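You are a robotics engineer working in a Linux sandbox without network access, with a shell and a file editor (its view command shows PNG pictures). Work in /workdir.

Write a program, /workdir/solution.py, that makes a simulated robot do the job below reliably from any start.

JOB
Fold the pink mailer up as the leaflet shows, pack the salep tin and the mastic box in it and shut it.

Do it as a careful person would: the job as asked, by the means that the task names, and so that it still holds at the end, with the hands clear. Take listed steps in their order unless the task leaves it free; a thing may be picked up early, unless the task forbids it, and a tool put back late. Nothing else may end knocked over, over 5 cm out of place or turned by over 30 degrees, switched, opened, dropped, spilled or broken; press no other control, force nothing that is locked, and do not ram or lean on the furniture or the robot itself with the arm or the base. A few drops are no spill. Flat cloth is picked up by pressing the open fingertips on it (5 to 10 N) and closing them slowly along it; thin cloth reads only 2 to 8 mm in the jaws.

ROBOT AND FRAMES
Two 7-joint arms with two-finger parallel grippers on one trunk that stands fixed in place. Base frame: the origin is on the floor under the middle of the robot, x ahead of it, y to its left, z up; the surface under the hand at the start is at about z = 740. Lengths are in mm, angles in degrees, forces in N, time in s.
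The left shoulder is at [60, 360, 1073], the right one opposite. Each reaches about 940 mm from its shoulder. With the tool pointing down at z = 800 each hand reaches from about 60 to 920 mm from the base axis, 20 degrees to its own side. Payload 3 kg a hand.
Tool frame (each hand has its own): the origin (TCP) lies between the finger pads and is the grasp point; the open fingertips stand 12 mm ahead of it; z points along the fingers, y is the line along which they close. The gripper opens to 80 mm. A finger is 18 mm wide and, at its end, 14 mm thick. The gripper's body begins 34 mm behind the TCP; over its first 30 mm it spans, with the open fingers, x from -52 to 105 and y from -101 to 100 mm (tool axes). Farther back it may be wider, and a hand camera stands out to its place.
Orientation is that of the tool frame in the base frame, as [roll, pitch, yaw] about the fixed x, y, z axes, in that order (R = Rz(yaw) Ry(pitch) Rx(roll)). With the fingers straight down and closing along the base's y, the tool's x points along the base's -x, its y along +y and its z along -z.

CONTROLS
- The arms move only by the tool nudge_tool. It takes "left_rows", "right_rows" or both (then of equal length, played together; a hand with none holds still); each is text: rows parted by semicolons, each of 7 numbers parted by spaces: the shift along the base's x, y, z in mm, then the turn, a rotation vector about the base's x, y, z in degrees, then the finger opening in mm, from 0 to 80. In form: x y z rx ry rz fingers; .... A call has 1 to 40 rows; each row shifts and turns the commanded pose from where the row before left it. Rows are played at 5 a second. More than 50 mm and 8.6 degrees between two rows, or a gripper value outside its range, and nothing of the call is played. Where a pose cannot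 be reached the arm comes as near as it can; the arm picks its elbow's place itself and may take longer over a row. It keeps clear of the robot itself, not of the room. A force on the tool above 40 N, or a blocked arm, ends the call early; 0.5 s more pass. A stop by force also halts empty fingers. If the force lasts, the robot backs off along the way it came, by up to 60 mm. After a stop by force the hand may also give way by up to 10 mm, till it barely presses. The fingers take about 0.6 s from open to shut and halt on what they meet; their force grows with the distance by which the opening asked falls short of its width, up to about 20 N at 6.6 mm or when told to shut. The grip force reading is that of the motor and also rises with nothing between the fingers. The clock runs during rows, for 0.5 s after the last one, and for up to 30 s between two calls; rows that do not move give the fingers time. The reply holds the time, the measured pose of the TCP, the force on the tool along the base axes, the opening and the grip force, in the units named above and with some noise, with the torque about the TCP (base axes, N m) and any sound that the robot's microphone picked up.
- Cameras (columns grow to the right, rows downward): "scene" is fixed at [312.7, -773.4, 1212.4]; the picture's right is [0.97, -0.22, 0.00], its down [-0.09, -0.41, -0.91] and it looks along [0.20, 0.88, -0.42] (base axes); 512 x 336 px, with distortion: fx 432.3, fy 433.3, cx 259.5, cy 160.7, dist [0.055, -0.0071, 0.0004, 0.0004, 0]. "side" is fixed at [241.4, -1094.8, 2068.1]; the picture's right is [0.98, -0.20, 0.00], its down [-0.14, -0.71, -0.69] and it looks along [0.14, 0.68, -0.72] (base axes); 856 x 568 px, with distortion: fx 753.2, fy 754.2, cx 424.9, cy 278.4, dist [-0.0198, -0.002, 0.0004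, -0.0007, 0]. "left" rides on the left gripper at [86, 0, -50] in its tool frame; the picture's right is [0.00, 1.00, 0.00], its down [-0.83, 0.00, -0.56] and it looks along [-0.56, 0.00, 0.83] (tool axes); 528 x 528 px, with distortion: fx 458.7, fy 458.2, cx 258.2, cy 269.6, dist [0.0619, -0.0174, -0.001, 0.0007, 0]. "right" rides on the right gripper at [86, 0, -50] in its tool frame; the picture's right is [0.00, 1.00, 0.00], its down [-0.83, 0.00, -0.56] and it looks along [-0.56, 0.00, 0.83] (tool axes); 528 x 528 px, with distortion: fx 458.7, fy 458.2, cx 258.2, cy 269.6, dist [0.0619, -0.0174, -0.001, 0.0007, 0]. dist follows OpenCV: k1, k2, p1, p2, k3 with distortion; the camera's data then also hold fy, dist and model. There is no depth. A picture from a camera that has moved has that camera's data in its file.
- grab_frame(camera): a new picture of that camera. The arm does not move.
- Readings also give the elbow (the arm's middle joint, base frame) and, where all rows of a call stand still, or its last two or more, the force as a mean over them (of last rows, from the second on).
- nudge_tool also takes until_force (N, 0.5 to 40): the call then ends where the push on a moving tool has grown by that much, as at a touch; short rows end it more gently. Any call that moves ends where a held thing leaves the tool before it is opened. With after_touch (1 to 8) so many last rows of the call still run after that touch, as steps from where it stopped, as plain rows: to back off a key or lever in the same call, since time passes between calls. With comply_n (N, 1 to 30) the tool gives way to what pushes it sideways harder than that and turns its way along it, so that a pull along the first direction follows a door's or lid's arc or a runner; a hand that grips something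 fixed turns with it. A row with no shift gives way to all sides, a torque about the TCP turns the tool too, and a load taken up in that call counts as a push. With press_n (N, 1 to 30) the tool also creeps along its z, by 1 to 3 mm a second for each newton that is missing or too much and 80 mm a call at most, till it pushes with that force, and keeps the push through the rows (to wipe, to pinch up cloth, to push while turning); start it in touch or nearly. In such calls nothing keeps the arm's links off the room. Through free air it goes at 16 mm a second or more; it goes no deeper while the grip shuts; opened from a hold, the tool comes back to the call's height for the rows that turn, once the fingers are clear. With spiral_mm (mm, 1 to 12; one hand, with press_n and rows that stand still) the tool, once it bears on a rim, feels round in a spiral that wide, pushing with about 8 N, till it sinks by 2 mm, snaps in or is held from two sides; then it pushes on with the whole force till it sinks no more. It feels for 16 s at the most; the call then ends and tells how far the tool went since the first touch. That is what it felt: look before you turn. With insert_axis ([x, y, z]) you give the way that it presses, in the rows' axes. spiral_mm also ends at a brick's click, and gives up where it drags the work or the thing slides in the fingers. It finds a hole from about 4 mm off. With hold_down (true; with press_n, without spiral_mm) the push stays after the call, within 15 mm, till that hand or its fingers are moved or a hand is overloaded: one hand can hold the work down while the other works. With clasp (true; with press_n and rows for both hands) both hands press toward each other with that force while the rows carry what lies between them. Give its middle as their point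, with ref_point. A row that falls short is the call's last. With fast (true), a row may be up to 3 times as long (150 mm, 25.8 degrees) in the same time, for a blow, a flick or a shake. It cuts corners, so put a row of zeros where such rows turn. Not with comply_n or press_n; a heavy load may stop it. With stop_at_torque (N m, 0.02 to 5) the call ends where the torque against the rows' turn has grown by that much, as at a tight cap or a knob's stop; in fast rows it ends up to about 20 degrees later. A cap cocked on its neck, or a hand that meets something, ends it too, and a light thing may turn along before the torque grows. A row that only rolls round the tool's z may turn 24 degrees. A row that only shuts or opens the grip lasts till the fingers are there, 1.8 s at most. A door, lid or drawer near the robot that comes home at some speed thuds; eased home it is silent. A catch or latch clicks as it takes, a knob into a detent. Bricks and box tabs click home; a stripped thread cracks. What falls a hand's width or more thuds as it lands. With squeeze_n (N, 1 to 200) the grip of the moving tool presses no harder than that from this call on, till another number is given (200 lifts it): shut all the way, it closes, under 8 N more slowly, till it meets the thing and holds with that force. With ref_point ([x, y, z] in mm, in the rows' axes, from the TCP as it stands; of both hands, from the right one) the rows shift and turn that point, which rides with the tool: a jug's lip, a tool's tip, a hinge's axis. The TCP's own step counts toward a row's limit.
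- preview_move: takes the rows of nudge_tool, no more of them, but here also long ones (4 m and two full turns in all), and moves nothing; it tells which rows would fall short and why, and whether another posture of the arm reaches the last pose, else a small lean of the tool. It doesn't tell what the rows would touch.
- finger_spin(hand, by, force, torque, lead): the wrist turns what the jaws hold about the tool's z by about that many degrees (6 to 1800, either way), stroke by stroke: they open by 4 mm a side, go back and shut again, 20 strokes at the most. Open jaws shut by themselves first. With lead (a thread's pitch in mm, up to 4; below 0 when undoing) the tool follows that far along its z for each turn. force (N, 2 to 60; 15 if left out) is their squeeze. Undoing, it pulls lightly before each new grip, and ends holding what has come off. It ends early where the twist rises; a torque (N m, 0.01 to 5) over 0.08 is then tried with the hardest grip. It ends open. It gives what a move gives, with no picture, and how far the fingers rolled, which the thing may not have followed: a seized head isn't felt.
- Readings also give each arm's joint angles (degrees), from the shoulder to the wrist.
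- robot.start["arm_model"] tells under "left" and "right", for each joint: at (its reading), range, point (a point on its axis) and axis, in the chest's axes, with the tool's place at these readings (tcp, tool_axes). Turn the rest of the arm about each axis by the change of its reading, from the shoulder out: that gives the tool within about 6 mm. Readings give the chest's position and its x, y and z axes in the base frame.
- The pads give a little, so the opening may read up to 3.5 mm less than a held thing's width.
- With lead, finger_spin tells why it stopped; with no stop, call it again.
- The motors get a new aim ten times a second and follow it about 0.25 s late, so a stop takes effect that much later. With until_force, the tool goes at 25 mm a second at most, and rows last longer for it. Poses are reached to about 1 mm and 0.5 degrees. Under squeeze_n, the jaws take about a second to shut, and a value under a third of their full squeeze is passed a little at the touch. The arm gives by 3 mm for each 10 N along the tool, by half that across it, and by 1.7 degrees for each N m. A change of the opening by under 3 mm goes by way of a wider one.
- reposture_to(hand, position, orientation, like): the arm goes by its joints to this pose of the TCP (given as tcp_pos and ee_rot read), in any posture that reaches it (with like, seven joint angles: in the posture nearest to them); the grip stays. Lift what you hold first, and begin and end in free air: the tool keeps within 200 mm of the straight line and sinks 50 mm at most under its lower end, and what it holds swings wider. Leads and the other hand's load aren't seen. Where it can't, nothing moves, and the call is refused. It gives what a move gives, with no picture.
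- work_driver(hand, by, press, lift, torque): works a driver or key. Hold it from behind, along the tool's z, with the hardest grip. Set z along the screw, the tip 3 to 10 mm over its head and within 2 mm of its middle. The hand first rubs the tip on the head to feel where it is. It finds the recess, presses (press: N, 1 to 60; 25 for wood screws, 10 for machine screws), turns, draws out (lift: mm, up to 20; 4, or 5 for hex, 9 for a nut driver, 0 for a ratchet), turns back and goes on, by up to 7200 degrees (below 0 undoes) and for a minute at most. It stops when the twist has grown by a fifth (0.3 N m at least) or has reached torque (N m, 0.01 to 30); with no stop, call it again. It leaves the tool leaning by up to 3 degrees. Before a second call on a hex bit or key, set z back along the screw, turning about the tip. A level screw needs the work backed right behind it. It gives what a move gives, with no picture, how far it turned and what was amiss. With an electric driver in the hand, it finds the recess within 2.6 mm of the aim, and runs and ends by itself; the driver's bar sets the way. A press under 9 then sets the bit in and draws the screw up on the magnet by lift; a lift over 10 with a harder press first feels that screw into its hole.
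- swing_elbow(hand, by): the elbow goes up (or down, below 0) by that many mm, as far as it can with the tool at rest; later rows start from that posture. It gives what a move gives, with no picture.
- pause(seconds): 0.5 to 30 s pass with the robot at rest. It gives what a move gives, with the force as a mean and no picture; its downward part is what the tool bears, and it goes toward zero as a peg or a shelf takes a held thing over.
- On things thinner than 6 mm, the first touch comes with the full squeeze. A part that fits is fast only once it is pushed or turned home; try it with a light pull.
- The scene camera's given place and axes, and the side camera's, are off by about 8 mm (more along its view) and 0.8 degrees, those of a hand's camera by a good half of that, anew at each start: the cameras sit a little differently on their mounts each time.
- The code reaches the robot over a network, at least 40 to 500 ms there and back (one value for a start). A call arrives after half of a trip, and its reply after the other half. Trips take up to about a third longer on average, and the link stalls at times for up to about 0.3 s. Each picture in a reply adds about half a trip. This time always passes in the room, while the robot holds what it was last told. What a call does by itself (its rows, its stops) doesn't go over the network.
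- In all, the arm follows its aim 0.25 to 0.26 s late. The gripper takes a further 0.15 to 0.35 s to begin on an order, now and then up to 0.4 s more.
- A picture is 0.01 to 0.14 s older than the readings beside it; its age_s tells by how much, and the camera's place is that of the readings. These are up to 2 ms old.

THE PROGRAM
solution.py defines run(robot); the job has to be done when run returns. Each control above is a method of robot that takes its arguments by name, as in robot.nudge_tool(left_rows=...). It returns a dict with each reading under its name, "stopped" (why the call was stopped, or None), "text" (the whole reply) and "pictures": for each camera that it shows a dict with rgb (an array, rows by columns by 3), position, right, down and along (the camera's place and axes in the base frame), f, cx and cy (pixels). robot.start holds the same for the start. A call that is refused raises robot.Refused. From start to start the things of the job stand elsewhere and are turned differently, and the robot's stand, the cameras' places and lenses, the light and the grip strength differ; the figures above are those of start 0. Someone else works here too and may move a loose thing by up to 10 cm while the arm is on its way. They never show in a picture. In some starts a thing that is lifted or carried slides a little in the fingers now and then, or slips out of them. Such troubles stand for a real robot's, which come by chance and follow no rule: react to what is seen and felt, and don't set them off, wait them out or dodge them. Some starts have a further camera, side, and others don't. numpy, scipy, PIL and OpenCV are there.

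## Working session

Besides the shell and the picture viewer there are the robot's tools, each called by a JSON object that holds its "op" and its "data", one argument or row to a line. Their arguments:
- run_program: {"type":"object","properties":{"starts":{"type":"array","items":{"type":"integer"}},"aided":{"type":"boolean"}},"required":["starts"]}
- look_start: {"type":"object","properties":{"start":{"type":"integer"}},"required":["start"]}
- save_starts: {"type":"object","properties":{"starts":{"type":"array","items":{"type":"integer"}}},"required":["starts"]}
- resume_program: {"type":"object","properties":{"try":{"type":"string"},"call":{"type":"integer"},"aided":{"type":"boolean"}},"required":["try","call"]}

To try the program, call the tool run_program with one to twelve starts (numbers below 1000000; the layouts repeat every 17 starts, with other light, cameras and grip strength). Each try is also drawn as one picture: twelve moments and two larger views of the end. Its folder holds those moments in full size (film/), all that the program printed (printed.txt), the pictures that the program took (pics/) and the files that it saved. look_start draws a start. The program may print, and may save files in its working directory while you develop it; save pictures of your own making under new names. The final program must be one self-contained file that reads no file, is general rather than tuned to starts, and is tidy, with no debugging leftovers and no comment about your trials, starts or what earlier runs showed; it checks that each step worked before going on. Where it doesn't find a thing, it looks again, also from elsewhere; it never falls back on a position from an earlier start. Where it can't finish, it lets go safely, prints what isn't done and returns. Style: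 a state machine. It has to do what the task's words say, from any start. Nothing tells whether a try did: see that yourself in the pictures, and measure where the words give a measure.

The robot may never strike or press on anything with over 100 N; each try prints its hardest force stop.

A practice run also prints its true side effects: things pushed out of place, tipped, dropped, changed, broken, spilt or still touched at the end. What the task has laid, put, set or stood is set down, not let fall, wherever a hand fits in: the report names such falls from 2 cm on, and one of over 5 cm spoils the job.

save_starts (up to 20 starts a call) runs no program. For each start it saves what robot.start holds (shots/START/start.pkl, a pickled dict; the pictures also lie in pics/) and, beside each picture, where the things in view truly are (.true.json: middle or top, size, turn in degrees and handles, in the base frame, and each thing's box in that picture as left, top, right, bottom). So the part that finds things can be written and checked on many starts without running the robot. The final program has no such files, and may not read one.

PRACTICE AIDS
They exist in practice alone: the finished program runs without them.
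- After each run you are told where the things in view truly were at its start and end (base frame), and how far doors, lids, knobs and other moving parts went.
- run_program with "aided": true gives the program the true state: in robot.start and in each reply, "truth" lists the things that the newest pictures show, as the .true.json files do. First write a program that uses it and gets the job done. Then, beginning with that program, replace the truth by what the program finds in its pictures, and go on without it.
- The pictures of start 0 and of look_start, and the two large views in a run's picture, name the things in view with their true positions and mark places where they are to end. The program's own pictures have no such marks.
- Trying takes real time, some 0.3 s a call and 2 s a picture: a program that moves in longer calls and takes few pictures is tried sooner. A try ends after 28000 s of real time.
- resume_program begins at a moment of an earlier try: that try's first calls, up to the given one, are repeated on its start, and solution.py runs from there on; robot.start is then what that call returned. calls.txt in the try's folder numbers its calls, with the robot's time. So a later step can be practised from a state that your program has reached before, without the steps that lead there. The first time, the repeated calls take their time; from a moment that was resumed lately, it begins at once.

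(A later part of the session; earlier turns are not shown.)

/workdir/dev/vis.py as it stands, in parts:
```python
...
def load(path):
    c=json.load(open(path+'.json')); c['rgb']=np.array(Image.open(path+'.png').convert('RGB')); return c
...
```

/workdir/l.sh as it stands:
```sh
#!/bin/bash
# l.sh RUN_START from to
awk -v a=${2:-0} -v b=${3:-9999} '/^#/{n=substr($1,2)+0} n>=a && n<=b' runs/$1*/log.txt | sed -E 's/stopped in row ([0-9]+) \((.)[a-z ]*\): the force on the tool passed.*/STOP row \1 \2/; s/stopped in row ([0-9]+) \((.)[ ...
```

View /workdir/shots/0/pics/000_side.png

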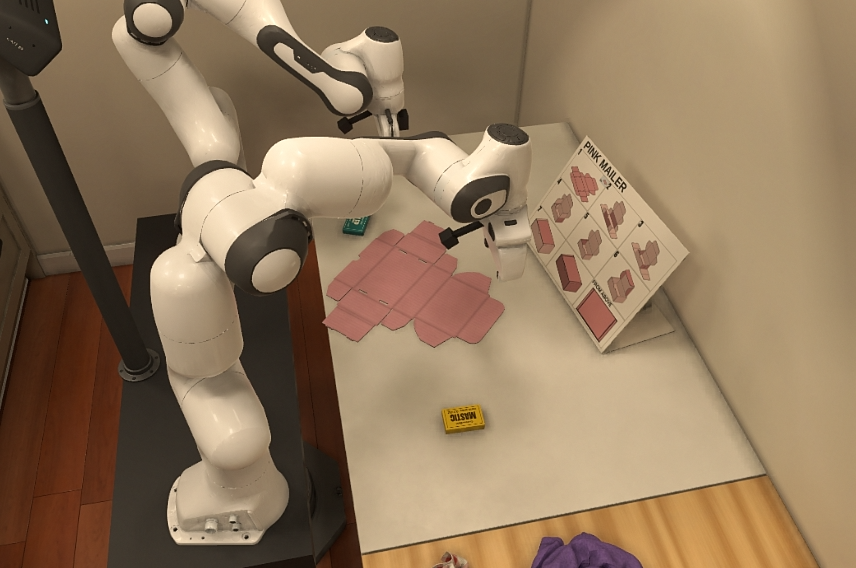

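```bash
cd /workdir && cat d.sh dry.py; ls runs | tail -20; ls runs/054_start15 runs/054_start15/pics; python3 - <<'E'
import pickle,glob
for s in range(17):
    d=pickle.load(open(f'shots/{s}/start.pkl','rb'))
    print(s, list(d['pictures'].keys()), [round(v) for v in d['pictures']['scene']['position']], [round(v,2) for v in d['pictures']['scene']['along']], d['pictures']['scene']['rgb'].shape, round(d['pictures']['scene']['f']), d['pictures']['left']['rgb'].shape, round(d['pictures']['left']['f']))
E
```

```text
#!/bin/bash
for s in "$@"; do echo "== $s"; python3 dry.py $s 2>&1 | grep -E "GAP|UNREACH|fast|\.j[0-9]|table|Error|line |\.[a-z0-9]+-[A-Za-z]+ " | sed 's/t=.*| m [^y]*y[-0-9]* t[^ ]*/ /' | cut -c1-200; done
"""dry.py START [yaw x y]: plays solution.py on a kinematic stand-in and reports clearances."""
import sys, pickle, json, runpy, copy; sys.path.insert(0,'dev')
from model import *
EDGES=[240,380,450,305,300,354,293,293,390,300,293,307,248,280,430,353,396]
class Refused(Exception): pass
class Fake:
    Refused=Refused
    def __init__(s,n):
        s.start=pickle.load(open('shots/%d/start.pkl'%n,'rb')); s.edge=EDGES[n]; s.t=0; s.ang={}; s.trace=[]; s.n=0
        s.truth=[t for t in json.load(open('shots/%d/pics/000_side.true.json'%n))['things'] if t['name'] in('pink mailer','salep tin','mastic box')]
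        s.start['truth']=s.truth
        s.P={h:[np.array(s.start[h+'_tcp_pos'],float),Rot.from_euler('xyz',s.start[h+'_ee_rot'],degrees=True),s.start[h+'_opening']] for h in ARMS}
        s.q={h:np.radians(s.start[h+'_joint angles']) for h in ARMS}
    def expect(s,F,ang):
        s.truth[:]=[t for t in s.truth if t['name'] in('pink mailer','salep tin','mastic box')]+[dict(name='pink mailer '+n,now={**s.ang,**ang}.get(k,0),axis=[1,0,0]) for n,k in (('back wall','B'),('lid','LID'),('tuck flap','T'))]
        m=[t for t in s.truth if t['name']=='pink mailer'][0]
        if F is not None: m['centre']=[F.x,F.y,741]; m['yaw']=F.yaw
        s.ang.update(ang)
    def reply(s,txt=''):
        r=dict(clock=s.t,stopped=None,text=txt,truth=s.truth,pictures=s.start['pictures'])
        for h,(p,R,g) in s.P.items():
            r.update({h+'_tcp_pos':p.tolist(),h+'_ee_rot':R.as_euler('xyz',degrees=True).tolist(),h+'_opening':g,h+'_force':[0,0,0],h+'_grip_force':0,h+'_wrist_torque':[0,0,0],h+'_joint angles':np.degrees(s.q[h]).tolist()})
        return r
    def reposture_to(s,hand,position,orientation,like):
        R=Rot.from_euler('xyz',orientation,degrees=True); s.P[hand]=[np.array(position),R,s.P[hand][2]]; s.n+=1
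        s.q[hand]=ARMS[hand].near(np.radians(like),np.array(position),R.as_matrix()); s.trace.append(('reset',hand)); return s.reply()
    def grab_frame(s,camera): s.n+=1; return s.reply()
    def pause(s,seconds): s.n+=1; s.t+=seconds; return s.reply()
    def nudge_tool(s,**kw):
        rows={h:np.array([[float(v) for v in r.split()] for r in kw[h+'_rows'].split(';')]) for h in ARMS if h+'_rows' in kw}
        n=len(next(iter(rows.values()))); assert n<=40; worst={}; s.n+=1
        def note(k,v,txt):
            if k not in worst or v<worst[k][0]: worst[k]=(v,txt)
        m=[t for t in s.truth if t['name']=='pink mailer'][0]; o=np.array([*m['centre'][:2],740.]); Q=Rot.from_euler('z',m['yaw'],degrees=True)
        for i in range(n):
            for h,R in rows.items():
                assert np.linalg.norm(R[i,:3])<=50.01 and np.linalg.norm(R[i,3:6])<=8.6 and 0<=R[i,6]<=80, R[i]
                for k in range(3):
                    s.P[h]=[s.P[h][0]+R[i,:3]/3,Rot.from_rotvec(R[i,3:6]/3,degrees=True)*s.P[h][1],R[i,6]]
                    q=ARMS[h].step(s.q[h],s.P[h][0],s.P[h][1].as_matrix()); dq=np.degrees(np.abs(q-s.q[h]).max())*3; s.q[h]=q
                    if dq>25: note(h+'v',-dq,'%s.fast %.0f@%d'%(h[0],dq,i))
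                    if abs(np.degrees(q[5]))<12: note(h+'s',abs(q[5]),'%s.j6=%.0f@%d'%(h[0],np.degrees(q[5]),i))
            s.trace.append((s.n,copy.deepcopy(s.P),dict(s.q)))
            if i%3 and i<n-1: continue
            H={h:Hand(h,*s.P[h],s.q[h],True) for h in ARMS}
            for h in H: s.q[h]=H[h].q
            d=hand_gap(H['left'],H['right'])
            if d[0]<(5 if 'hub' in d[1]+d[2] else 12): note('gap',d[0],'GAP %.0f %s/%s@%d'%(*d,i))
            for h in rows:
                a=H[h]; mg=np.degrees(np.minimum(a.q-ARMS[h].rng[:,0],ARMS[h].rng[:,1]-a.q))
                if a.ep>1 or a.er>.5: note(h+'u',-a.ep,'UNREACH %s %.0f %.0f@%d'%(h[0],a.ep,a.er,i))
                if mg.min()<5: note(h+'j',mg.min(),'%s.j%d=%.0f@%d'%(h[0],mg.argmin()+1,np.degrees(a.q[mg.argmin()]),i))
                lo=a.lowest(s.edge)
                if lo[0]<10: note(h+'t',lo[0],'%s.%s-table %.0f@%d'%(h[0],lo[1],lo[0],i))
                for k,(R,t) in fold(s.ang).items():
                    for part,d in a.part_dist(o+Q.apply(_PTS[k]@R.T+t)).items():
                        if part not in('tip','shank') and d-1.5<5: note(h+k,d,'%s.%s-%s %.0f@%d'%(h[0],part,k,d-1.5,i))
        s.t+=n*.2+.8
        return s.reply('; '.join(v[1] for v in worst.values()))
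from model import _PTS
F=Fake(int(sys.argv[1])); runpy.run_path('solution.py')['run'](F); pickle.dump(F.trace,open('/tmp/trace%s.pkl'%sys.argv[1],'wb'))
044_start15
045_start15
046_start15
047_start15
047_start9
048_start15
048_start9
049_start15
049_start9
050_start15
051_start15
051_start9
052_start15
052_start9
053_start15
053_start4
053_start9
054_start0
054_start15
054_start4
runs/054_start15:
calls.txt
film
film.png
log.txt
pics
printed.txt
q.txt
solution.py

runs/054_start15/pics:
000_left.json
000_left.png
000_right.json
000_right.png
000_scene.json
000_scene.png
000_side.json
000_side.png
368_scene.json
368_scene.png
369_right.json
369_right.png
0 ['scene', 'right', 'left', 'side'] [313, -773, 1212] [np.float64(0.2), np.float64(0.88), np.float64(-0.42)] (336, 512, 3) 432 (528, 528, 3) 459
1 ['scene', 'right', 'left', 'side'] [420, -977, 1069] [np.float64(0.15), np.float64(0.95), np.float64(-0.26)] (336, 512, 3) 412 (528, 528, 3) 459
2 ['scene', 'right', 'left', 'side'] [470, -948, 1107] [np.float64(0.19), np.float64(0.93), np.float64(-0.32)] (336, 512, 3) 451 (528, 528, 3) 459
3 ['scene', 'right', 'left', 'side'] [218, -757, 1252] [np.float64(0.36), np.float64(0.81), np.float64(-0.46)] (336, 512, 3) 431 (528, 528, 3) 459
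4 ['scene', 'right', 'left', 'side'] [227, -782, 1045] [np.float64(0.34), np.float64(0.92), np.float64(-0.21)] (336, 512, 3) 463 (528, 528, 3) 459
5 ['scene', 'right', 'left', 'side'] [522, 836, 1175] [np.float64(0.09), np.float64(-0.9), np.float64(-0.43)] (336, 512, 3) 444 (528, 528, 3) 459
6 ['scene', 'right', 'left', 'side'] [270, -940, 1178] [np.float64(0.26), np.float64(0.88), np.float64(-0.4)] (336, 512, 3) 463 (528, 528, 3) 459
7 ['scene', 'right', 'left', 'side'] [167, -602, 1256] [np.float64(0.42), np.float64(0.76), np.float64(-0.5)] (336, 512, 3) 434 (528, 528, 3) 459
8 ['scene', 'right', 'left', 'side'] [48, 766, 1158] [np.float64(0.54), np.float64(-0.76), np.float64(-0.36)] (336, 512, 3) 429 (528, 528, 3) 459
9 ['scene', 'right', 'left', 'side'] [454, -1011, 1147] [np.float64(-0.04), np.float64(0.94), np.float64(-0.33)] (336, 512, 3) 396 (528, 528, 3) 459
10 ['scene', 'right', 'left', 'side'] [396, -724, 1068] [np.float64(0.1), np.float64(0.96), np.float64(-0.25)] (336, 512, 3) 399 (528, 528, 3) 459
11 ['scene', 'right', 'left', 'side'] [75, -966, 1242] [np.float64(0.35), np.float64(0.88), np.float64(-0.31)] (336, 512, 3) 463 (528, 528, 3) 459
12 ['scene', 'right', 'left', 'side'] [278, -981, 1193] [np.float64(0.16), np.float64(0.9), np.float64(-0.41)] (336, 512, 3) 419 (528, 528, 3) 459
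13 ['scene', 'right', 'left', 'side'] [116, 925, 1212] [np.float64(0.4), np.float64(-0.79), np.float64(-0.46)] (336, 512, 3) 463 (528, 528, 3) 459
14 ['scene', 'right', 'left', 'side'] [334, -1164, 1208] [np.float64(0.31), np.float64(0.9), np.float64(-0.31)] (336, 512, 3) 463 (528, 528, 3) 459
15 ['scene', 'right', 'left', 'side'] [-9, -950, 1281] [np.float64(0.5), np.float64(0.8), np.float64(-0.34)] (336, 512, 3) 463 (528, 528, 3) 459
16 ['scene', 'right', 'left', 'side'] [149, -589, 1264] [np.float64(0.53), np.float64(0.71), np.float64(-0.47)] (336, 512, 3) 456 (528, 528, 3) 459
```

View /workdir/runs/054_start0/film.png

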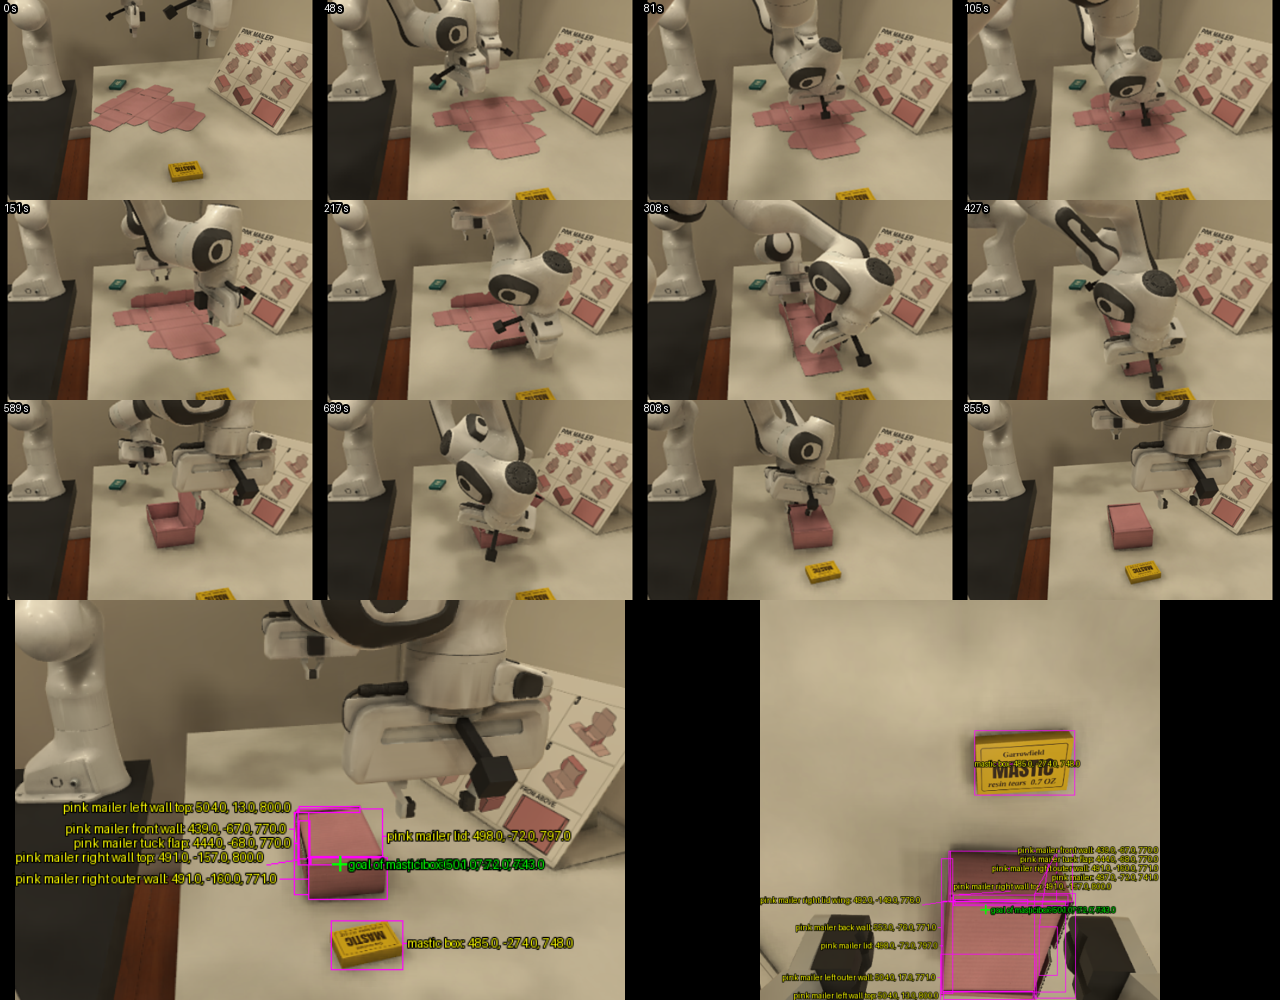

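```bash
cd /workdir && W=170 ./l.sh 054_start15 | grep -v -E "bear|crease [0-9]" | awk 'NR<=150' | cut -c1-150
```

```text
1 park L[62.1 -244.7 46.3] f[0.1 0.4 0.5] g80.0 R[58.7 407.7 229.7] f[-1.0 -0.0 -0.2] g79 | m 599 77 y180 
2 park L[62.3 -245.4 17.0] f[1.4 0.0 -0.2] g80 | m 599 77 y180 
3 park L[62.2 -245.5 17.1] f[-0.4 -0.1 0.7] g55 | m 599 77 y180 
4 park L[0.8 -303.0 17.4] f[-0.9 0.3 -0.6] g55 | m 599 77 y180 
5 park L[0.8 -302.8 17.5] f[-0.1 -0.7 -0.4] g80 | m 599 77 y180 
6 park L[-0.5 -303.0 137.0] f[0.4 -0.8 0.0] g80 | m 599 77 y180 
7 park L[58.6 -252.2 229.1] f[0.4 0.6 -0.3] g80.3 R[8.2 314.8 46.6] f[0.3 -0.3 0.4] g79 | m 599 77 y180 
8 park R[8.2 315.6 16.3] f[1.1 0.1 0.5] g79 | m 599 77 y180 
9 park R[8.3 315.6 16.4] f[-0.1 -0.4 0.1] g0 | m 599 77 y180 
10 park R[-1.0 457.6 17.4] f[0.1 -1.2 -0.7] g0 | m 599 77 y180 
11 park R[-1.0 457.6 17.5] f[-0.5 -0.0 0.3] g79 | m 599 77 y180 
12 park R[0.1 459.4 137.6] f[-0.5 0.2 0.0] g79 | m 599 77 y180 
13 park L[59.0 -251.8 229.6] f[0.0 -0.6 0.4] g80.3 R[-86.8 323.5 46.9] f[-0.4 0.2 0.8] g79 | m 599 77 y180 
14 park R[-88.8 323.3 17.0] f[-0.5 -0.8 -0.3] g79 | m 599 77 y180 
15 park R[-88.7 323.2 16.8] f[0.4 0.4 -0.2] g48 | m 599 77 y180 
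16 park R[0.3 457.6 17.9] f[-0.3 0.2 -0.8] g48 | m 599 77 y180 
17 park R[0.4 457.6 18.0] f[-1.4 -0.6 0.2] g80 | m 599 77 y180 
18 park R[0.3 458.6 136.2] f[-0.3 -0.7 -0.1] g80 | m 599 77 y180 
19 lift L[-24.3 -132.4 122.9] f[0.8 0.6 0.8] g0 | m 599 77 y180 
20 lift R[-8.5 31.1 125.1] f[0.1 0.1 -1.1] g80 | m 599 77 y180 
21 lift L[-23.3 -133.7 37.2] f[0.3 0.4 -0.3] g0.1 R[-6.9 27.6 40.3] f[0.1 -0.1 1.4] g80 | m 599 77 y180 
22 touch L[-23.9 -133.6 12.4] f[1.7 -2.1 3.4] g0 | m 599 77 y180 
23 hold R[-7.2 28.4 18.3] f[0.0 -0.7 -0.5] g80 | m 599 77 y180 
28 pry L[-22.8 -129.0 12.4] f[0.8 -1.8 1.6] g0 | m 600 77 y180 
error 0.5 load 3.0
31 lift L[-21.0 -102.8 48.9] f[-0.2 -0.3 0.8] g0 | F=20 | m 600 73 y179 
32 lift L[-19.6 -139.3 60.7] f[-0.4 0.4 0.1] g0 | F=20 | m 600 73 y179 
33 lift R[-7.9 24.7 44.7] f[0.2 -0.5 0.1] g80 | F=20 | m 600 73 y179 
34 over L[0.7 -151.5 66.6] f[0.1 0.8 -0.3] g30.3 R[-0.1 64.9 40.1] f[-0.2 -0.4 0.7] g70 | F=20 | m 600 73 y179 
35 over L[1.0 -136.5 26.8] f[0.5 0.7 0.6] g30 | F=20 | m 600 73 y179 
36 hold R[0.4 65.4 18.1] f[-0.2 0.5 1.5] g70 | F=20 | m 600 73 y179 
41 over L[1.9 -39.7 42.6] f[1.4 -6.1 1.5] g30 | F=136 B=4 lfe=-2 rfe=-2 | m 601 73 745 y179 t3 
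42 crease L[1.5 -41.2 38.4] f[-0.1 -5.9 0.8] g30 | F=136 lfe=-2 rfe=-2 | m 601 73 y179 t1 
43 crease L[1.5 -40.7 36.8] f[2.0 -1.4 6.1] g30 | F=138 lfe=-4 rfe=-4 | m 601 73 y179 
44 crease L[1.4 -39.6 35.3] f[0.5 -0.3 10.0] g30 | F=140 lfe=-8 rfe=-8 | m 601 73 y179 
45 crease L[1.2 -38.1 33.3] f[4.2 -1.4 12.8] g30 | F=144 lfe=-16 rfe=-16 | m 601 73 y179 
46 crease L[1.2 -37.1 31.5] f[5.4 -0.9 15.3] g30 | F=147 lfe=-23 rfe=-23 | m 601 73 y179 
47 crease L[1.2 -37.3 31.8] f[2.1 -1.3 10.1] g30 | F=146 lfe=-24 rfe=-24 | m 601 73 y179 
creased 147.2
48 over L[2.6 -112.4 99.7] f[0.9 -0.4 -0.1] g30 | F=87 lfe=-10 rfe=-10 | m 601 73 y179 
49 over R[1.2 65.6 115.3] f[0.3 -0.6 -0.6] g70 | F=87 lfe=-10 rfe=-10 | m 601 73 y179 
50 lift R[-23.9 294.8 122.9] f[-0.4 -0.4 0.4] g0 | F=87 lfe=-10 rfe=-10 | m 601 73 y179 
51 lift L[-6.9 139.3 123.1] f[-0.1 -0.3 0.1] g80 | F=87 | m 601 73 y179 
52 lift L[-7.9 136.8 40.3] f[0.2 0.3 -0.4] g80.1 R[-23.6 293.6 37.9] f[0.1 0.7 -0.4] g0 | F=87 | m 601 73 y179 
53 touch R[-24.0 293.8 12.4] f[0.1 -0.3 0.0] g0 | F=87 | m 601 73 y179 
54 touch R[-24.0 293.8 12.3] f[0.8 -1.0 2.8] g0 | F=87 | m 601 73 y179 
55 hold L[-8.0 137.2 18.1] f[0.5 -0.3 0.2] g80 | F=87 | m 601 73 y179 
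62 pry R[-23.7 289.6 12.5] f[-0.8 2.5 3.0] g0 | F=87 | m 601 73 y179 
error 0.2 load 3.0
66 lift R[-25.3 265.2 45.3] f[-1.7 4.7 1.4] g0 | F=87 T=59 | m 600 73 y179 
67 lift R[-25.1 298.2 57.2] f[0.3 0.9 0.2] g0 | F=87 T=27 | m 600 73 y179 
68 lift L[-9.4 136.7 45.7] f[1.1 0.5 -0.5] g80 | F=87 T=27 | m 600 73 y179 
69 over L[-0.4 130.6 40.9] f[0.3 -0.3 -0.7] g69.8 R[0.5 314.3 63.0] f[-0.2 -0.3 0.4] g30 | F=87 T=27 | m 600 73 y179 
70 over R[0.1 299.5 23.9] f[-0.8 -0.3 0.4] g30 | F=87 T=27 | m 600 73 y179 
71 hold L[-0.2 130.9 18.0] f[-0.0 0.5 0.6] g69 | F=87 T=27 | m 600 73 y179 
77 over R[0.3 219.6 46.6] f[1.0 2.2 1.7] g30 | F=87 T=117 | m 600 73 y179 
78 over R[0.2 282.7 93.2] f[-0.1 -0.2 -0.8] g30 | F=87 T=60 | m 600 73 y179 
79 over L[-0.5 131.0 115.8] f[0.0 -0.9 0.2] g69 | F=87 T=60 | m 600 73 y179 
80 back L[65.0 -257.4 230.3] f[0.3 0.0 0.4] g69 | F=87 T=60 lfe=-10 rfe=-10 | m 600 73 y179 
81 back R[-29.4 262.9 86.6] f[0.1 -0.3 0.9] g40 | F=87 T=60 rfe=-10 | m 600 73 y179 
82 back R[-28.7 245.2 45.1] f[0.3 0.4 0.3] g40 | F=87 T=60 rfe=-10 | m 600 73 y179 
83 back R[-28.8 244.3 45.7] f[-0.0 0.9 2.7] g2 | F=87 T=65 rfe=-10 | m 600 72 y179 
84 back R[-28.7 223.2 50.4] f[0.1 -0.2 2.3] g2 | T=91 | m 519 -61 y-90 
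85 hold_strip L[-186.8 0.6 40.0] f[-0.1 -0.5 0.7] g69 | F=87 T=91 lfe=-10 | m 519 -61 y-90 
86 hold L[-186.3 0.9 17.6] f[-0.0 -0.2 0.9] g69 | F=87 T=91 lfe=-10 | m 519 -61 y-90 
90 back R[-29.3 -98.6 148.3] f[-1.5 -1.3 3.0] g2 | F=87 B=135 LID=10 T=-25 lfe=-10 rfe=-10 | m 518 -62 y-90 
91 dwell | F=87 B=135 LID=9 T=-25 lfe=-10 rfe=-10 lbe=-1 | m 518 -62 y-90 
92 back R[-28.4 93.3 215.5] f[-1.4 0.3 1.8] g2 | F=87 B=79 LID=2 T=1 lfe=-10 lbe=-1 rbe=-1 | m 519 -62 y-90 
93 back R[-28.1 92.6 214.4] f[-0.5 -0.7 0.3] g50 | F=87 B=77 LID=1 T=2 lfe=-10 lbe=-1 rbe=-1 | m 519 -62 y-90 
94 back R[171.5 92.8 254.6] f[0.3 -0.4 -0.5] g50 | F=87 B=77 LID=1 T=2 lfe=-10 lbe=-1 rbe=-1 | m 519 -62 y-90 
95 crease_back R[-34.1 140.3 34.7] f[-0.4 0.8 -0.4] g30 | F=87 B=77 LID=1 T=2 lfe=-10 lbe=-1 rbe=-1 | m 519 -62 y-90 
96 crease_back R[-32.9 88.3 52.9] f[-0.8 0.1 -0.3] g30 | F=87 B=87 LID=1 T=2 lfe=-10 lbe=-1 rbe=-1 | m 519 -62 y-90 
97 crease_back R[-32.8 62.3 58.7] f[-0.3 0.0 0.5] g30 | F=87 B=106 LID=1 T=2 lfe=-10 lbe=-1 rbe=-1 | m 519 -62 y-90 
98 crease_back R[-32.7 45.5 54.9] f[0.1 2.0 1.3] g30 | F=87 B=119 LID=2 T=2 lfe=-10 lbe=-1 rbe=-1 | m 519 -62 y-90 
99 crease_back R[-32.5 34.0 46.9] f[1.0 1.6 2.9] g30 | F=87 B=136 LID=2 T=2 lfe=-10 lbe=-2 rbe=-2 | m 519 -62 y-90 
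100 crease R[-33.2 33.4 44.4] f[2.0 0.7 6.7] g30 | F=87 B=138 LID=2 T=2 lfe=-10 lbe=-5 rbe=-5 | m 519 -62 y-90 
101 crease R[-33.3 32.9 41.7] f[1.0 0.5 9.2] g30 | F=87 B=141 LID=2 T=2 lfe=-10 lbe=-9 rbe=-9 | m 519 -62 y-90 
102 crease R[-33.7 31.9 39.4] f[0.4 2.3 11.8] g30 | F=87 B=144 LID=2 T=2 lfe=-10 lbe=-16 rbe=-16 | m 519 -62 y-90 
103 crease R[-33.8 31.0 37.6] f[2.1 -1.7 15.5] g29 | F=87 B=146 LID=2 T=2 lfe=-10 lbe=-22 rbe=-22 | m 519 -62 y-90 
104 crease R[-33.7 30.2 36.6] f[-1.3 4.2 12.0] g29 | F=87 B=148 LID=2 T=2 lfe=-10 lbe=-28 rbe=-28 | m 519 -62 y-90 
105 crease R[-33.7 31.0 36.5] f[-0.7 4.9 10.2] g29 | F=87 B=148 LID=2 T=2 lfe=-10 lbe=-28 rbe=-28 | m 518 -62 y-90 
creased 149.2
106 crease_back R[-34.2 141.4 33.6] f[0.5 0.4 0.4] g29 | F=87 B=88 LID=1 T=2 lfe=-10 lbe=-13 rbe=-13 | m 517 -62 y-90 
107 crease_back R[216.2 143.2 113.6] f[-0.3 0.6 0.7] g29 | F=87 B=88 lfe=-10 lbe=-13 rbe=-13 | m 517 -62 y-90 
108 reset R[268.4 25.4 230.7] f[-0.9 -0.3 -0.5] g29 | F=86 B=88 LID=1 lfe=-10 lbe=-13 | m 517 -62 y-90 
posture [-3.9 -3.1 7.5 138.5 0.2 44.6 -86.2]
109 reset R[267.7 25.3 230.3] f[-0.6 0.7 -0.2] g29 | F=86 B=88 LID=1 lfe=-10 lbe=-13 | m 517 -62 y-90 
posture [90.8 67.2 -98.7 132.6 67.4 80.9 -131.6]
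110 back_ear R[145.5 42.3 42.3] f[-0.4 0.1 0.5] g78 | lfe=-10 rfe=-10 lbe=-13 rbe=-13 | m 517 -62 y-90 
111 back_ear R[32.8 18.4 42.5] f[-0.2 -0.2 -0.4] g36 | F=79 B=83 LID=1 lfe=-10 rfe=-11 lbe=-13 rbe=141 | m 517 -62 y-90 
112 dwell | F=79 B=83 LID=1 lfe=-10 rfe=-11 lbe=-13 rbe=141 | m 517 -62 y-90 
113 back_ear R[78.0 1.5 42.2] f[1.0 0.4 -1.2] g51 | F=79 B=83 lfe=-10 rfe=-11 lbe=-13 rbe=82 | m 517 -62 y-90 
114 back_ear R[78.1 1.2 86.8] f[-0.2 1.1 0.2] g51 | B=83 LID=1 lfe=-10 rfe=-11 lbe=-13 rbe=82 | m 517 -62 y-90 
115 front_ear R[136.2 -94.9 34.3] f[1.3 0.4 0.3] g0 | F=79 lfe=-10 rfe=-11 lbe=-13 rbe=82 | m 517 -62 y-90 
116 front_ear R[120.7 -35.8 34.7] f[1.2 0.4 -0.1] g0 | F=88 lfe=-10 rfe=61 lbe=-13 rbe=82 | m 518 -61 y-90 
117 front_ear R[71.0 -29.4 38.0] f[0.3 -0.1 1.1] g0 | F=84 B=83 lfe=-10 rfe=146 lbe=-13 rbe=82 | m 518 -61 y-90 
118 dwell | F=84 B=83 lfe=-10 rfe=146 lbe=-13 rbe=82 | m 518 -61 y-90 
119 front_ear R[118.5 -35.2 35.2] f[-0.1 0.1 0.5] g0 | F=83 lfe=-10 rfe=85 lbe=-13 rbe=82 | m 518 -61 y-90 
120 front_ear R[119.4 -35.2 79.6] f[0.7 0.2 0.4] g0 | F=83 lfe=-10 rfe=85 lbe=-13 rbe=82 | m 518 -61 y-90 
121 reset R[268.3 21.3 229.8] f[0.3 -0.1 0.3] g0 | F=83 B=83 LID=1 lfe=-10 lbe=-13 | m 518 -61 y-90 
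posture [95.2 42.6 -95.7 134.9 49.8 61.9 -121.7]
122 reset R[269.2 20.9 229.9] f[-0.4 0.6 0.8] g0 | F=83 B=83 LID=1 lfe=-10 lbe=-13 | m 518 -61 y-90 
posture [4.3 -3.3 -0.7 139.0 0.0 44.2 -86.4]
123 hold_strip R[185.2 -0.5 39.7] f[0.5 -0.1 0.5] g70 | lfe=-10 rfe=85 lbe=-13 rbe=82 | m 518 -61 y-90 
124 hold R[183.9 -0.2 17.4] f[0.5 1.0 1.2] g70 | lfe=-10 rfe=85 lbe=-13 rbe=82 | m 518 -61 y-90 
128 leave L[-315.6 0.5 80.1] f[0.4 0.5 0.4] g69 | F=83 B=83 LID=1 rfe=85 rbe=82 | m 518 -61 y-90 
129 reset L[-391.4 22.8 229.7] f[-0.1 0.6 -0.2] g69 | F=83 B=83 LID=1 T=2 lfe=-10 rfe=85 lbe=-13 rbe=82 | m 518 -61 y-90 
posture [4.1 -3.0 -0.6 138.6 0.2 44.2 -86.6]
130 reset L[-390.5 21.8 229.9] f[0.3 -0.9 -0.7] g69 | F=83 B=83 LID=1 T=2 lfe=-10 rfe=85 lbe=-13 rbe=82 | m 518 -61 y-90 
posture [90.9 67.2 -98.7 132.7 67.4 80.7 -131.6]
131 back_ear L[-144.5 44.4 41.4] f[0.1 0.6 0.2] g78 | B=83 lfe=-10 rfe=85 lbe=-13 rbe=82 | m 518 -61 y-90 
132 back_ear L[-33.2 18.8 42.4] f[-0.1 -0.5 0.4] g35 | F=81 B=84 LID=1 lfe=-10 rfe=85 lbe=142 rbe=82 | m 518 -61 y-90 
133 dwell | F=81 B=84 LID=1 lfe=-10 rfe=85 lbe=142 rbe=82 | m 518 -61 y-90 
134 back_ear L[-78.5 2.8 42.2] f[-0.8 -0.4 -0.6] g50 | F=81 B=83 lfe=-10 rfe=85 lbe=82 rbe=82 | m 518 -61 y-90 
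135 back_ear L[-87.1 22.2 44.4] f[-0.3 -0.2 0.4] g29 | B=83 lfe=-10 rfe=85 lbe=82 rbe=82 | m 518 -61 y-90 
136 back_ear L[-86.1 21.6 44.4] f[1.0 0.7 0.1] g3 | B=83 lfe=-10 rfe=85 lbe=88 rbe=82 | m 518 -61 y-90 
137 back_ear L[-85.9 14.6 38.4] f[-0.4 2.1 2.3] g3 | B=92 lfe=-10 rfe=85 lbe=88 rbe=82 | m 518 -61 y-90 
138 back_ear L[-86.1 13.5 37.2] f[-0.3 0.8 -0.3] g35 | B=89 lfe=-10 rfe=85 lbe=82 rbe=82 | m 518 -61 y-90 
139 back_ear L[-86.6 13.8 83.2] f[0.4 0.7 0.0] g35 | B=89 LID=1 lfe=-10 rfe=85 lbe=82 rbe=82 | m 518 -61 y-90 
140 front_ear L[-135.9 -94.8 34.8] f[0.4 -0.5 0.0] g0 | F=81 lfe=-10 rfe=85 lbe=82 rbe=82 | m 518 -61 y-90 
141 front_ear L[-119.5 -35.0 34.9] f[-0.3 -0.8 -0.3] g0 | F=88 lfe=63 rfe=85 lbe=82 rbe=82 | m 519 -61 y-90 
142 front_ear L[-70.0 -28.6 37.7] f[-0.2 -0.2 0.6] g0 | F=84 B=88 lfe=145 rfe=85 lbe=82 rbe=82 | m 519 -61 y-90 
143 dwell | F=84 B=88 lfe=145 rfe=85 lbe=82 rbe=82 | m 519 -61 y-90 
144 front_ear L[-117.6 -34.0 34.8] f[0.4 -0.4 -1.0] g0 | F=84 lfe=85 rfe=85 lbe=82 rbe=82 | m 519 -61 y-90 
145 front_ear L[-64.8 -90.7 53.6] f[0.6 0.2 -0.7] g0 | F=84 lfe=85 rfe=85 lbe=82 rbe=82 | m 519 -61 y-90 
146 front_ear L[-64.5 -69.4 54.6] f[0.5 0.6 0.2] g0 | F=91 B=88 lfe=85 rfe=85 lbe=82 rbe=82 | m 519 -61 y-90 
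147 front_ear L[-64.4 -87.7 54.0] f[0.2 0.4 0.3] g0 | F=88 lfe=85 rfe=85 lbe=82 rbe=82 | m 519 -61 y-90 
148 front_ear L[-65.0 -88.0 98.6] f[0.3 -0.6 -1.0] g0 | F=88 lfe=85 rfe=85 lbe=82 rbe=82 | m 519 -61 y-90 
149 side L[-227.8 0.1 37.0] f[0.3 -0.6 0.3] g0 | lfe=85 rfe=85 lbe=82 rbe=82 | m 519 -61 y-90 
150 touch L[-226.8 -0.1 12.4] f[1.2 0.9 1.3] g0 | lfe=85 rfe=85 lbe=82 rbe=82 | m 519 -61 y-90 
151 touch L[-226.9 -0.1 12.4] f[1.0 0.1 5.3] g0 | lfe=85 rfe=85 lbe=82 rbe=82 | m 519 -61 y-90 
152 pry L[-223.8 -0.8 12.8] f[-2.9 -0.9 3.1] g0 | lfe=85 rfe=85 lbe=82 rbe=82 | m 519 -61 y-90 
error 0.9 load 1.8
157 side L[-216.9 -1.2 50.0] f[-2.7 -1.1 0.1] g0 | lfe=85 rfe=85 lbe=82 rbe=82 lo=10 lt=9 li=9 | m 519 -62 y-90 
158 side L[-193.5 -1.3 87.0] f[-0.8 1.0 0.1] g0 | lfe=85 rfe=85 lbe=82 rbe=82 lo=28 lt=14 li=13 | m 519 -62 y-90 
159 side L[-233.2 -1.3 15.8] f[0.2 0.3 0.6] g0 | lfe=85 rfe=85 lbe=82 rbe=82 lo=6 lt=-2 li=-1 | m 519 -62 y-90 
160 side L[-216.0 -2.2 39.8] f[-8.4 -0.3 1.9] g0 | lfe=85 rfe=85 lbe=82 rbe=82 lo=13 lt=5 li=5 | m 520 -62 y-90 
161 side L[-193.1 -1.3 72.6] f[-1.9 -1.0 -0.6] g0 | lfe=85 rfe=85 lbe=82 rbe=82 lo=31 lt=10 li=9 | m 519 -62 y-90 
162 side L[-152.8 -0.7 103.6] f[-0.5 -0.1 0.7] g0 | lfe=85 rfe=85 lbe=84 rbe=82 lo=56 lt=8 li=7 ro=2 | m 519 -62 744 y-90 t2 
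163 side L[-123.1 -1.0 109.3] f[-0.4 -0.1 1.3] g40 | lfe=89 rfe=85 lbe=89 rbe=82 lo=87 lt=6 li=5 | m 519 -62 y-90 
164 side L[-106.4 -1.5 99.0] f[-1.9 0.8 1.1] g65 | lfe=90 rfe=85 lbe=90 rbe=82 lo=90 lt=30 li=13 | m 519 -62 743 y-90 t1 
165 side L[-92.2 -0.7 76.2] f[-0.9 2.0 1.6] g65 | F=86 lfe=90 rfe=85 lbe=90 rbe=82 lo=90 lt=65 li=11 | m 519 -62 y-90 
166 side L[-73.2 -2.0 57.0] f[-0.5 0.7 0.8] g57 | F=86 B=85 lfe=89 lbe=89 rbe=82 lo=88 lt=95 li=12 | m 519 -62 y-90 
167 leave R[314.8 1.0 81.0] f[0.1 0.9 -0.2] g70 | F=86 B=86 lfe=89 rfe=85 lbe=89 rbe=82 lo=88 lt=96 li=10 | m 519 -61 y-90 
168 side L[-70.4 -3.1 41.1] f[0.8 -1.9 1.3] g41 | F=86 B=86 lfe=89 rfe=85 lbe=89 rbe=82 lo=89 lt=98 li=36 | m 519 -57 y-91 
169 side L[-76.6 -3.4 33.6] f[1.4 -1.1 1.7] g28 | F=86 B=86 lfe=89 rfe=85 lbe=89 rbe=82 lo=89 lt=98 li=58 | m 519 -59 y-91 
170 side L[-78.7 -4.9 33.8] f[1.0 -0.1 0.2] g28 | F=86 B=86 lfe=89 rfe=84 lbe=89 rbe=82 lo=89 lt=84 li=81 | m 523 -61 y-91 
171 side L[-83.8 -4.3 33.8] f[-0.2 0.4 4.0] g12 | F=86 B=86 lfe=90 rfe=84 lbe=90 rbe=82 lo=90 lt=69 li=111 | m 524 -61 y-90 
172 side L[-85.5 -4.4 35.2] f[0.8 -0.2 0.0] g9 | F=86 B=86 lfe=90 rfe=84 lbe=90 rbe=82 lo=90 lt=64 li=116 | m 523 -62 744 y-90 t1 
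173 side L[-85.6 -4.5 35.0] f[1.0 0.5 -0.1] g9 | F=86 B=85 lfe=90 rfe=84 lbe=90 rbe=82 lo=90 lt=64 li=116 | m 523 -62 744 y-90 
```

```bash
cd /workdir && for r in 054_start0 054_start15 054_start4; do echo $r; W=200 ./l.sh $r | grep -E " (shut|tuck|wing) |STOP|FAIL" | sed -E 's/ (lfe|rfe|lbe|rbe|lo|lt|li|ro|rt|ri)=-?[0-9]+//g' | grep -v " wing " | cut -c1-140; done
```

```text
054_start0
STOPPED stopped in row 4 (left hand): the held thing left the tool; the commanded pose is now the measured one
266 tuck L[-1.3 59.1 257.1] f[0.1 0.1 0.2] g50 | F=86 B=90 LID=-1 lw=89 rw=87 | m 508 -65 y-87 
267 tuck L[1.2 59.1 212.8] f[-0.2 -1.3 -0.5] g50 | F=86 B=90 LID=-1 lw=89 rw=87 | m 508 -64 y-87 
268 tuck L[0.7 59.0 212.2] f[0.2 0.3 0.0] g2 | F=86 B=90 LID=-2 T=1 lw=89 rw=87 | m 508 -64 y-87 
269 tuck L[1.3 83.0 198.8] f[-2.7 -1.6 4.7] g2 | F=86 B=84 LID=-16 T=51 lw=89 rw=87 | m 508 -64 y-87 
270 tuck L[1.3 95.0 180.1] f[-2.1 1.6 6.3] g2 | F=86 B=84 LID=-29 T=79 lw=89 rw=87 | m 508 -64 y-87 
271 tuck L[1.2 105.8 156.3] f[-0.7 2.7 5.8] g2 | F=86 B=84 LID=-41 T=106 lw=89 rw=87 | m 508 -64 y-87 
273 tuck L[1.3 77.3 199.4] f[-0.7 1.9 4.2] g2 | F=86 B=84 LID=-14 T=51 lw=89 rw=87 | m 508 -64 y-87 
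274 tuck L[1.5 77.6 199.7] f[-0.1 -0.5 -0.4] g50 | F=86 B=84 LID=-17 T=50 lw=89 rw=87 | m 508 -64 y-87 
275 tuck L[-146.6 54.7 268.8] f[-0.1 -0.4 0.3] g50 | F=86 B=84 LID=-17 T=50 lw=89 rw=87 | m 508 -64 y-87 
STOPPED stopped in row 12 (right hand): the held thing left the tool; the commanded pose is now the measured one
306 shut R[0.6 81.3 170.8] f[0.1 0.1 0.3] g79 | F=86 B=84 LID=-17 T=50 lw=89 rw=87 | m 508 -64 y-87 
307 shut R[-0.6 34.1 178.1] f[0.8 -0.0 -0.3] g80 | F=86 B=85 LID=5 T=50 lw=89 rw=87 | m 508 -64 y-87 
308 shut R[-0.4 10.4 171.7] f[0.9 1.6 0.7] g80 | F=86 B=87 LID=16 T=50 lw=89 rw=87 | m 508 -65 y-88 
309 shut R[-0.8 -8.5 160.5] f[0.1 2.2 2.3] g79 | F=86 B=91 LID=24 T=50 lw=89 rw=87 | m 508 -65 y-88 
310 shut R[0.0 -24.6 146.1] f[-1.0 1.8 0.9] g80 | F=86 B=91 LID=39 T=50 lw=89 rw=87 | m 508 -65 y-88 
311 shut R[-2.6 -6.5 140.2] f[0.3 -0.5 2.6] g52 | F=86 B=91 LID=37 T=70 lw=89 rw=87 | m 502 -68 y-91 
312 shut R[-2.1 -14.6 127.9] f[1.0 -2.4 3.0] g45 | F=86 B=91 LID=43 T=98 lw=89 rw=87 | m 502 -68 y-91 
313 shut R[-2.3 -17.7 116.5] f[0.6 0.3 2.7] g36 | F=86 B=91 LID=47 T=125 lw=89 rw=88 | m 503 -68 y-91 
314 shut R[-2.6 -28.2 93.1] f[0.4 -2.7 4.3] g37 | F=86 B=91 LID=64 T=125 lw=89 rw=88 | m 501 -69 y-92 
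315 shut R[-3.1 -25.8 108.8] f[-0.1 1.1 2.0] g56 | F=86 B=91 LID=63 T=101 lw=89 rw=88 | m 497 -71 y-94 
316 shut R[-3.1 -29.0 101.6] f[-0.1 0.6 3.8] g56 | F=86 B=91 LID=69 T=100 lw=89 rw=88 | m 497 -71 y-94 
317 shut R[-2.9 -31.1 94.0] f[0.1 -0.8 3.7] g55 | F=86 B=91 LID=77 T=98 lw=89 rw=89 | m 497 -71 y-94 
318 shut R[-2.9 -31.7 87.9] f[-0.7 -0.7 2.9] g55 | F=86 B=91 LID=84 T=94 lw=89 rw=89 | m 497 -71 y-94 
319 shut R[-2.7 -31.8 81.5] f[0.2 -2.0 2.0] g55 | F=86 B=91 LID=91 T=88 lw=89 rw=89 | m 497 -71 y-94 
320 shut R[-2.8 -31.6 80.7] f[0.9 -4.6 8.3] g54 | F=86 B=91 LID=91 T=88 lw=89 rw=89 | m 497 -71 y-94 
321 shut R[-2.8 -31.3 79.6] f[2.1 -3.5 12.4] g54 | F=86 B=91 LID=91 T=88 lw=89 rw=89 | m 497 -71 y-94 
323 shut R[-2.5 -32.3 100.2] f[0.3 -0.6 -0.6] g56 | F=86 B=91 LID=91 T=88 lw=89 rw=89 | m 498 -71 y-94 
324 shut R[-4.1 -32.9 160.4] f[0.6 0.4 0.8] g56 | F=86 B=91 LID=91 T=88 lw=89 rw=89 | m 498 -71 y-94 
054_start15
254 tuck L[0.5 59.2 256.5] f[-1.2 0.0 0.3] g49 | F=86 B=90 LID=-1 T=2 lw=90 rw=88 | m 533 -62 y-89 
255 tuck L[0.7 59.7 212.6] f[-0.4 0.2 -0.8] g49 | F=86 B=90 LID=-1 T=2 lw=90 rw=88 | m 533 -62 y-89 
256 tuck L[0.5 59.3 211.8] f[0.4 -0.3 -0.6] g2 | F=86 B=90 T=1 lw=90 rw=88 | m 533 -62 y-89 
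257 tuck L[0.7 83.3 198.5] f[0.5 -1.5 3.5] g2 | F=86 B=84 LID=-16 T=50 lw=90 rw=88 | m 533 -62 y-89 
258 tuck L[0.9 95.0 180.4] f[-1.7 -0.1 5.3] g2 | F=86 B=84 LID=-29 T=78 lw=90 rw=88 | m 533 -62 y-89 
259 tuck L[1.0 105.7 156.2] f[1.2 2.6 5.9] g2 | F=86 B=84 LID=-41 T=106 lw=90 rw=88 | m 533 -62 y-89 
261 tuck L[0.7 77.3 199.8] f[-1.4 0.4 0.8] g2 | F=86 B=84 LID=-13 T=50 lw=90 rw=88 | m 532 -62 y-89 
262 tuck L[1.1 77.7 199.4] f[0.1 0.4 -0.3] g49 | F=86 B=84 LID=-17 T=50 lw=90 rw=88 | m 532 -62 y-89 
263 tuck L[-148.9 58.1 269.2] f[-0.6 -0.1 -0.2] g49 | F=86 B=84 LID=-17 T=50 lw=90 rw=88 | m 532 -62 y-89 
293 shut R[-0.2 82.7 171.4] f[-0.0 -0.2 0.0] g80 | F=86 B=84 LID=-17 T=50 lw=90 rw=88 | m 532 -62 y-89 
294 shut R[-0.3 34.9 179.3] f[0.5 1.0 -0.8] g80 | F=86 B=84 LID=5 T=50 lw=90 rw=88 | m 532 -62 y-89 
295 shut R[-1.1 12.1 172.2] f[0.4 2.6 0.1] g80 | F=86 B=86 LID=17 T=50 lw=90 rw=88 | m 532 -62 y-89 
296 shut R[-0.9 -7.3 160.9] f[-0.3 1.8 1.7] g80 | F=86 B=91 LID=23 T=50 lw=90 rw=88 | m 532 -62 y-89 
297 shut R[-1.2 -23.4 146.3] f[0.2 0.1 2.5] g80 | F=86 B=91 LID=38 T=50 lw=90 rw=88 | m 532 -62 y-89 
298 shut R[-2.1 -8.7 145.3] f[-0.7 0.4 0.7] g52 | F=86 B=91 LID=35 T=63 lw=90 rw=88 | m 520 -63 y-90 STOP row 2 l
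STOPPED STOP row 2 l
301 shut R[-0.2 0.4 138.9] f[-1.8 -1.5 1.7] g52 | F=86 B=91 LID=32 T=87 lw=90 rw=88 | m 520 -63 y-90 
302 shut R[-0.1 -7.9 127.6] f[-1.6 -2.6 3.3] g45 | F=86 B=91 LID=40 T=110 lw=90 rw=88 | m 520 -63 y-90 
303 shut R[-0.1 -10.1 116.1] f[-1.0 -0.9 3.4] g34 | F=86 B=91 LID=43 T=133 lw=90 rw=88 | m 520 -63 y-90 
304 shut R[-0.0 -21.7 92.7] f[-0.3 0.7 2.3] g37 | F=86 B=91 LID=61 T=133 lw=90 rw=88 | m 520 -63 y-90 
305 shut R[-1.0 -20.9 107.4] f[0.2 -0.1 2.4] g56 | F=86 B=91 LID=61 T=77 lw=90 rw=88 | m 517 -65 y-92 
306 shut R[-1.7 -22.9 101.4] f[-0.0 0.4 2.7] g56 | F=86 B=91 LID=67 T=75 lw=90 rw=88 | m 517 -65 y-92 
307 shut R[-1.7 -25.2 93.3] f[-0.2 -0.8 2.4] g56 | F=86 B=91 LID=75 T=75 lw=90 rw=88 | m 517 -65 y-92 
308 shut R[-2.0 -25.9 88.7] f[0.4 -1.5 7.2] g56 | F=86 B=91 LID=81 T=62 lw=90 rw=89 | m 517 -65 y-92 
309 shut R[-1.8 -25.6 85.6] f[-0.5 -3.8 13.2] g55 | F=86 B=91 LID=84 T=48 lw=90 rw=89 | m 517 -65 y-92 
311 shut R[-1.2 -25.6 105.2] f[0.2 0.7 1.2] g56 | F=86 B=91 LID=65 T=60 lw=90 rw=88 | m 517 -65 y-92 
312 shut R[-1.9 -26.2 164.8] f[0.5 0.2 -0.3] g56 | F=86 B=91 LID=52 T=60 lw=90 rw=88 | m 517 -65 y-92 
054_start4
STOPPED stopped in row 3 (left hand): the held thing left the tool; the commanded pose is now the measured one
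251 tuck R[-2.1 58.8 256.9] f[-0.5 0.2 -0.1] g50 | F=86 B=90 LID=-1 T=2 lw=90 rw=87 | m 503 64 y-89 
252 tuck R[-1.2 59.9 211.8] f[-0.2 0.4 -0.3] g50 | F=86 B=90 LID=-1 T=2 lw=90 rw=87 | m 503 64 y-89 
253 tuck R[-1.0 59.5 212.0] f[-0.3 0.2 0.0] g2 | F=86 B=90 LID=-1 T=2 lw=90 rw=87 | m 503 64 y-89 
254 tuck R[-1.2 82.7 198.6] f[1.7 -0.6 3.8] g2 | F=86 B=84 LID=-16 T=51 lw=90 rw=87 | m 503 64 y-89 
255 tuck R[-1.0 94.1 181.0] f[-1.2 1.1 5.3] g2 | F=86 B=84 LID=-28 T=78 lw=90 rw=87 | m 503 64 y-89 
256 tuck R[-1.1 105.2 156.6] f[-1.9 2.3 5.9] g2 | F=86 B=84 LID=-40 T=106 lw=90 rw=87 | m 503 64 y-89 
258 tuck R[-0.7 77.2 199.6] f[0.3 2.2 2.9] g2 | F=86 B=84 LID=-13 T=50 lw=90 rw=87 | m 502 64 y-89 
259 tuck R[-0.3 77.2 198.9] f[-0.3 0.7 -0.1] g50 | F=86 B=84 LID=-16 T=50 lw=90 rw=87 | m 502 64 y-89 
260 tuck R[151.3 58.5 268.6] f[0.8 0.2 -1.1] g50 | F=86 B=84 LID=-16 T=50 lw=90 rw=87 | m 502 64 y-89 
289 shut L[0.4 82.5 172.0] f[-0.6 0.1 0.0] g79 | F=86 B=84 LID=-16 T=50 lw=90 rw=87 | m 502 64 y-89 
290 shut L[1.0 35.4 178.9] f[-1.0 0.9 -0.4] g79 | F=86 B=84 LID=5 T=50 lw=90 rw=87 | m 502 64 y-89 
291 shut L[1.2 12.7 171.7] f[0.6 1.4 -0.3] g79 | F=86 B=86 LID=16 T=50 lw=90 rw=87 | m 502 64 y-89 
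292 shut L[1.2 -7.0 160.1] f[0.7 2.1 0.1] g79 | F=86 B=91 LID=23 T=50 lw=90 rw=87 | m 502 64 y-89 
293 shut L[0.7 -22.4 145.5] f[1.1 2.8 0.7] g79 | F=86 B=91 LID=38 T=50 lw=90 rw=88 | m 502 64 y-89 
294 shut L[1.6 -9.7 145.5] f[0.6 0.9 0.7] g52 | F=86 B=91 LID=35 T=62 lw=90 rw=88 | m 492 65 y-89 STOP row 2 r
STOPPED STOP row 2 r
298 shut L[1.7 -1.7 138.8] f[1.2 -0.5 2.1] g52 | F=86 B=91 LID=34 T=83 lw=90 rw=88 | m 492 65 y-89 
299 shut L[0.7 -9.3 126.4] f[-0.8 -2.7 4.1] g45 | F=86 B=91 LID=41 T=108 lw=90 rw=88 | m 492 65 y-89 
300 shut L[1.9 -9.7 114.8] f[0.3 2.7 1.4] g35 | F=86 B=91 LID=43 T=133 lw=90 rw=89 | m 491 66 y-88 
301 shut L[2.5 -21.5 92.8] f[-0.5 -0.7 5.6] g37 | F=86 B=91 LID=61 T=133 lw=90 rw=89 | m 489 67 y-87 
302 shut L[2.2 -21.9 107.7] f[-1.1 0.7 2.5] g56 | F=86 B=91 LID=61 T=74 lw=90 rw=89 | m 488 67 y-87 
303 shut L[2.3 -24.2 100.5] f[1.0 1.2 3.2] g55 | F=86 B=91 LID=68 T=74 lw=90 rw=89 | m 488 67 y-87 
304 shut L[2.1 -26.5 91.8] f[0.3 -0.0 4.0] g55 | F=86 B=91 LID=78 T=73 lw=90 rw=89 | m 488 67 y-87 
305 shut L[2.1 -28.0 87.7] f[-0.8 -1.2 6.9] g55 | F=86 B=91 LID=82 T=59 lw=90 rw=89 | m 489 67 y-87 
306 shut L[2.3 -28.0 85.2] f[-2.1 -4.4 14.3] g54 | F=86 B=91 LID=84 T=46 lw=90 rw=89 | m 489 67 y-87 
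308 shut L[1.7 -27.8 104.8] f[-0.4 -0.6 0.3] g56 | F=86 B=91 LID=66 T=57 lw=90 rw=89 | m 489 67 y-87 
309 shut L[1.3 -29.2 164.5] f[-0.7 -0.7 0.1] g56 | F=86 B=91 LID=53 T=57 lw=90 rw=89 | m 489 67 y-87 
```

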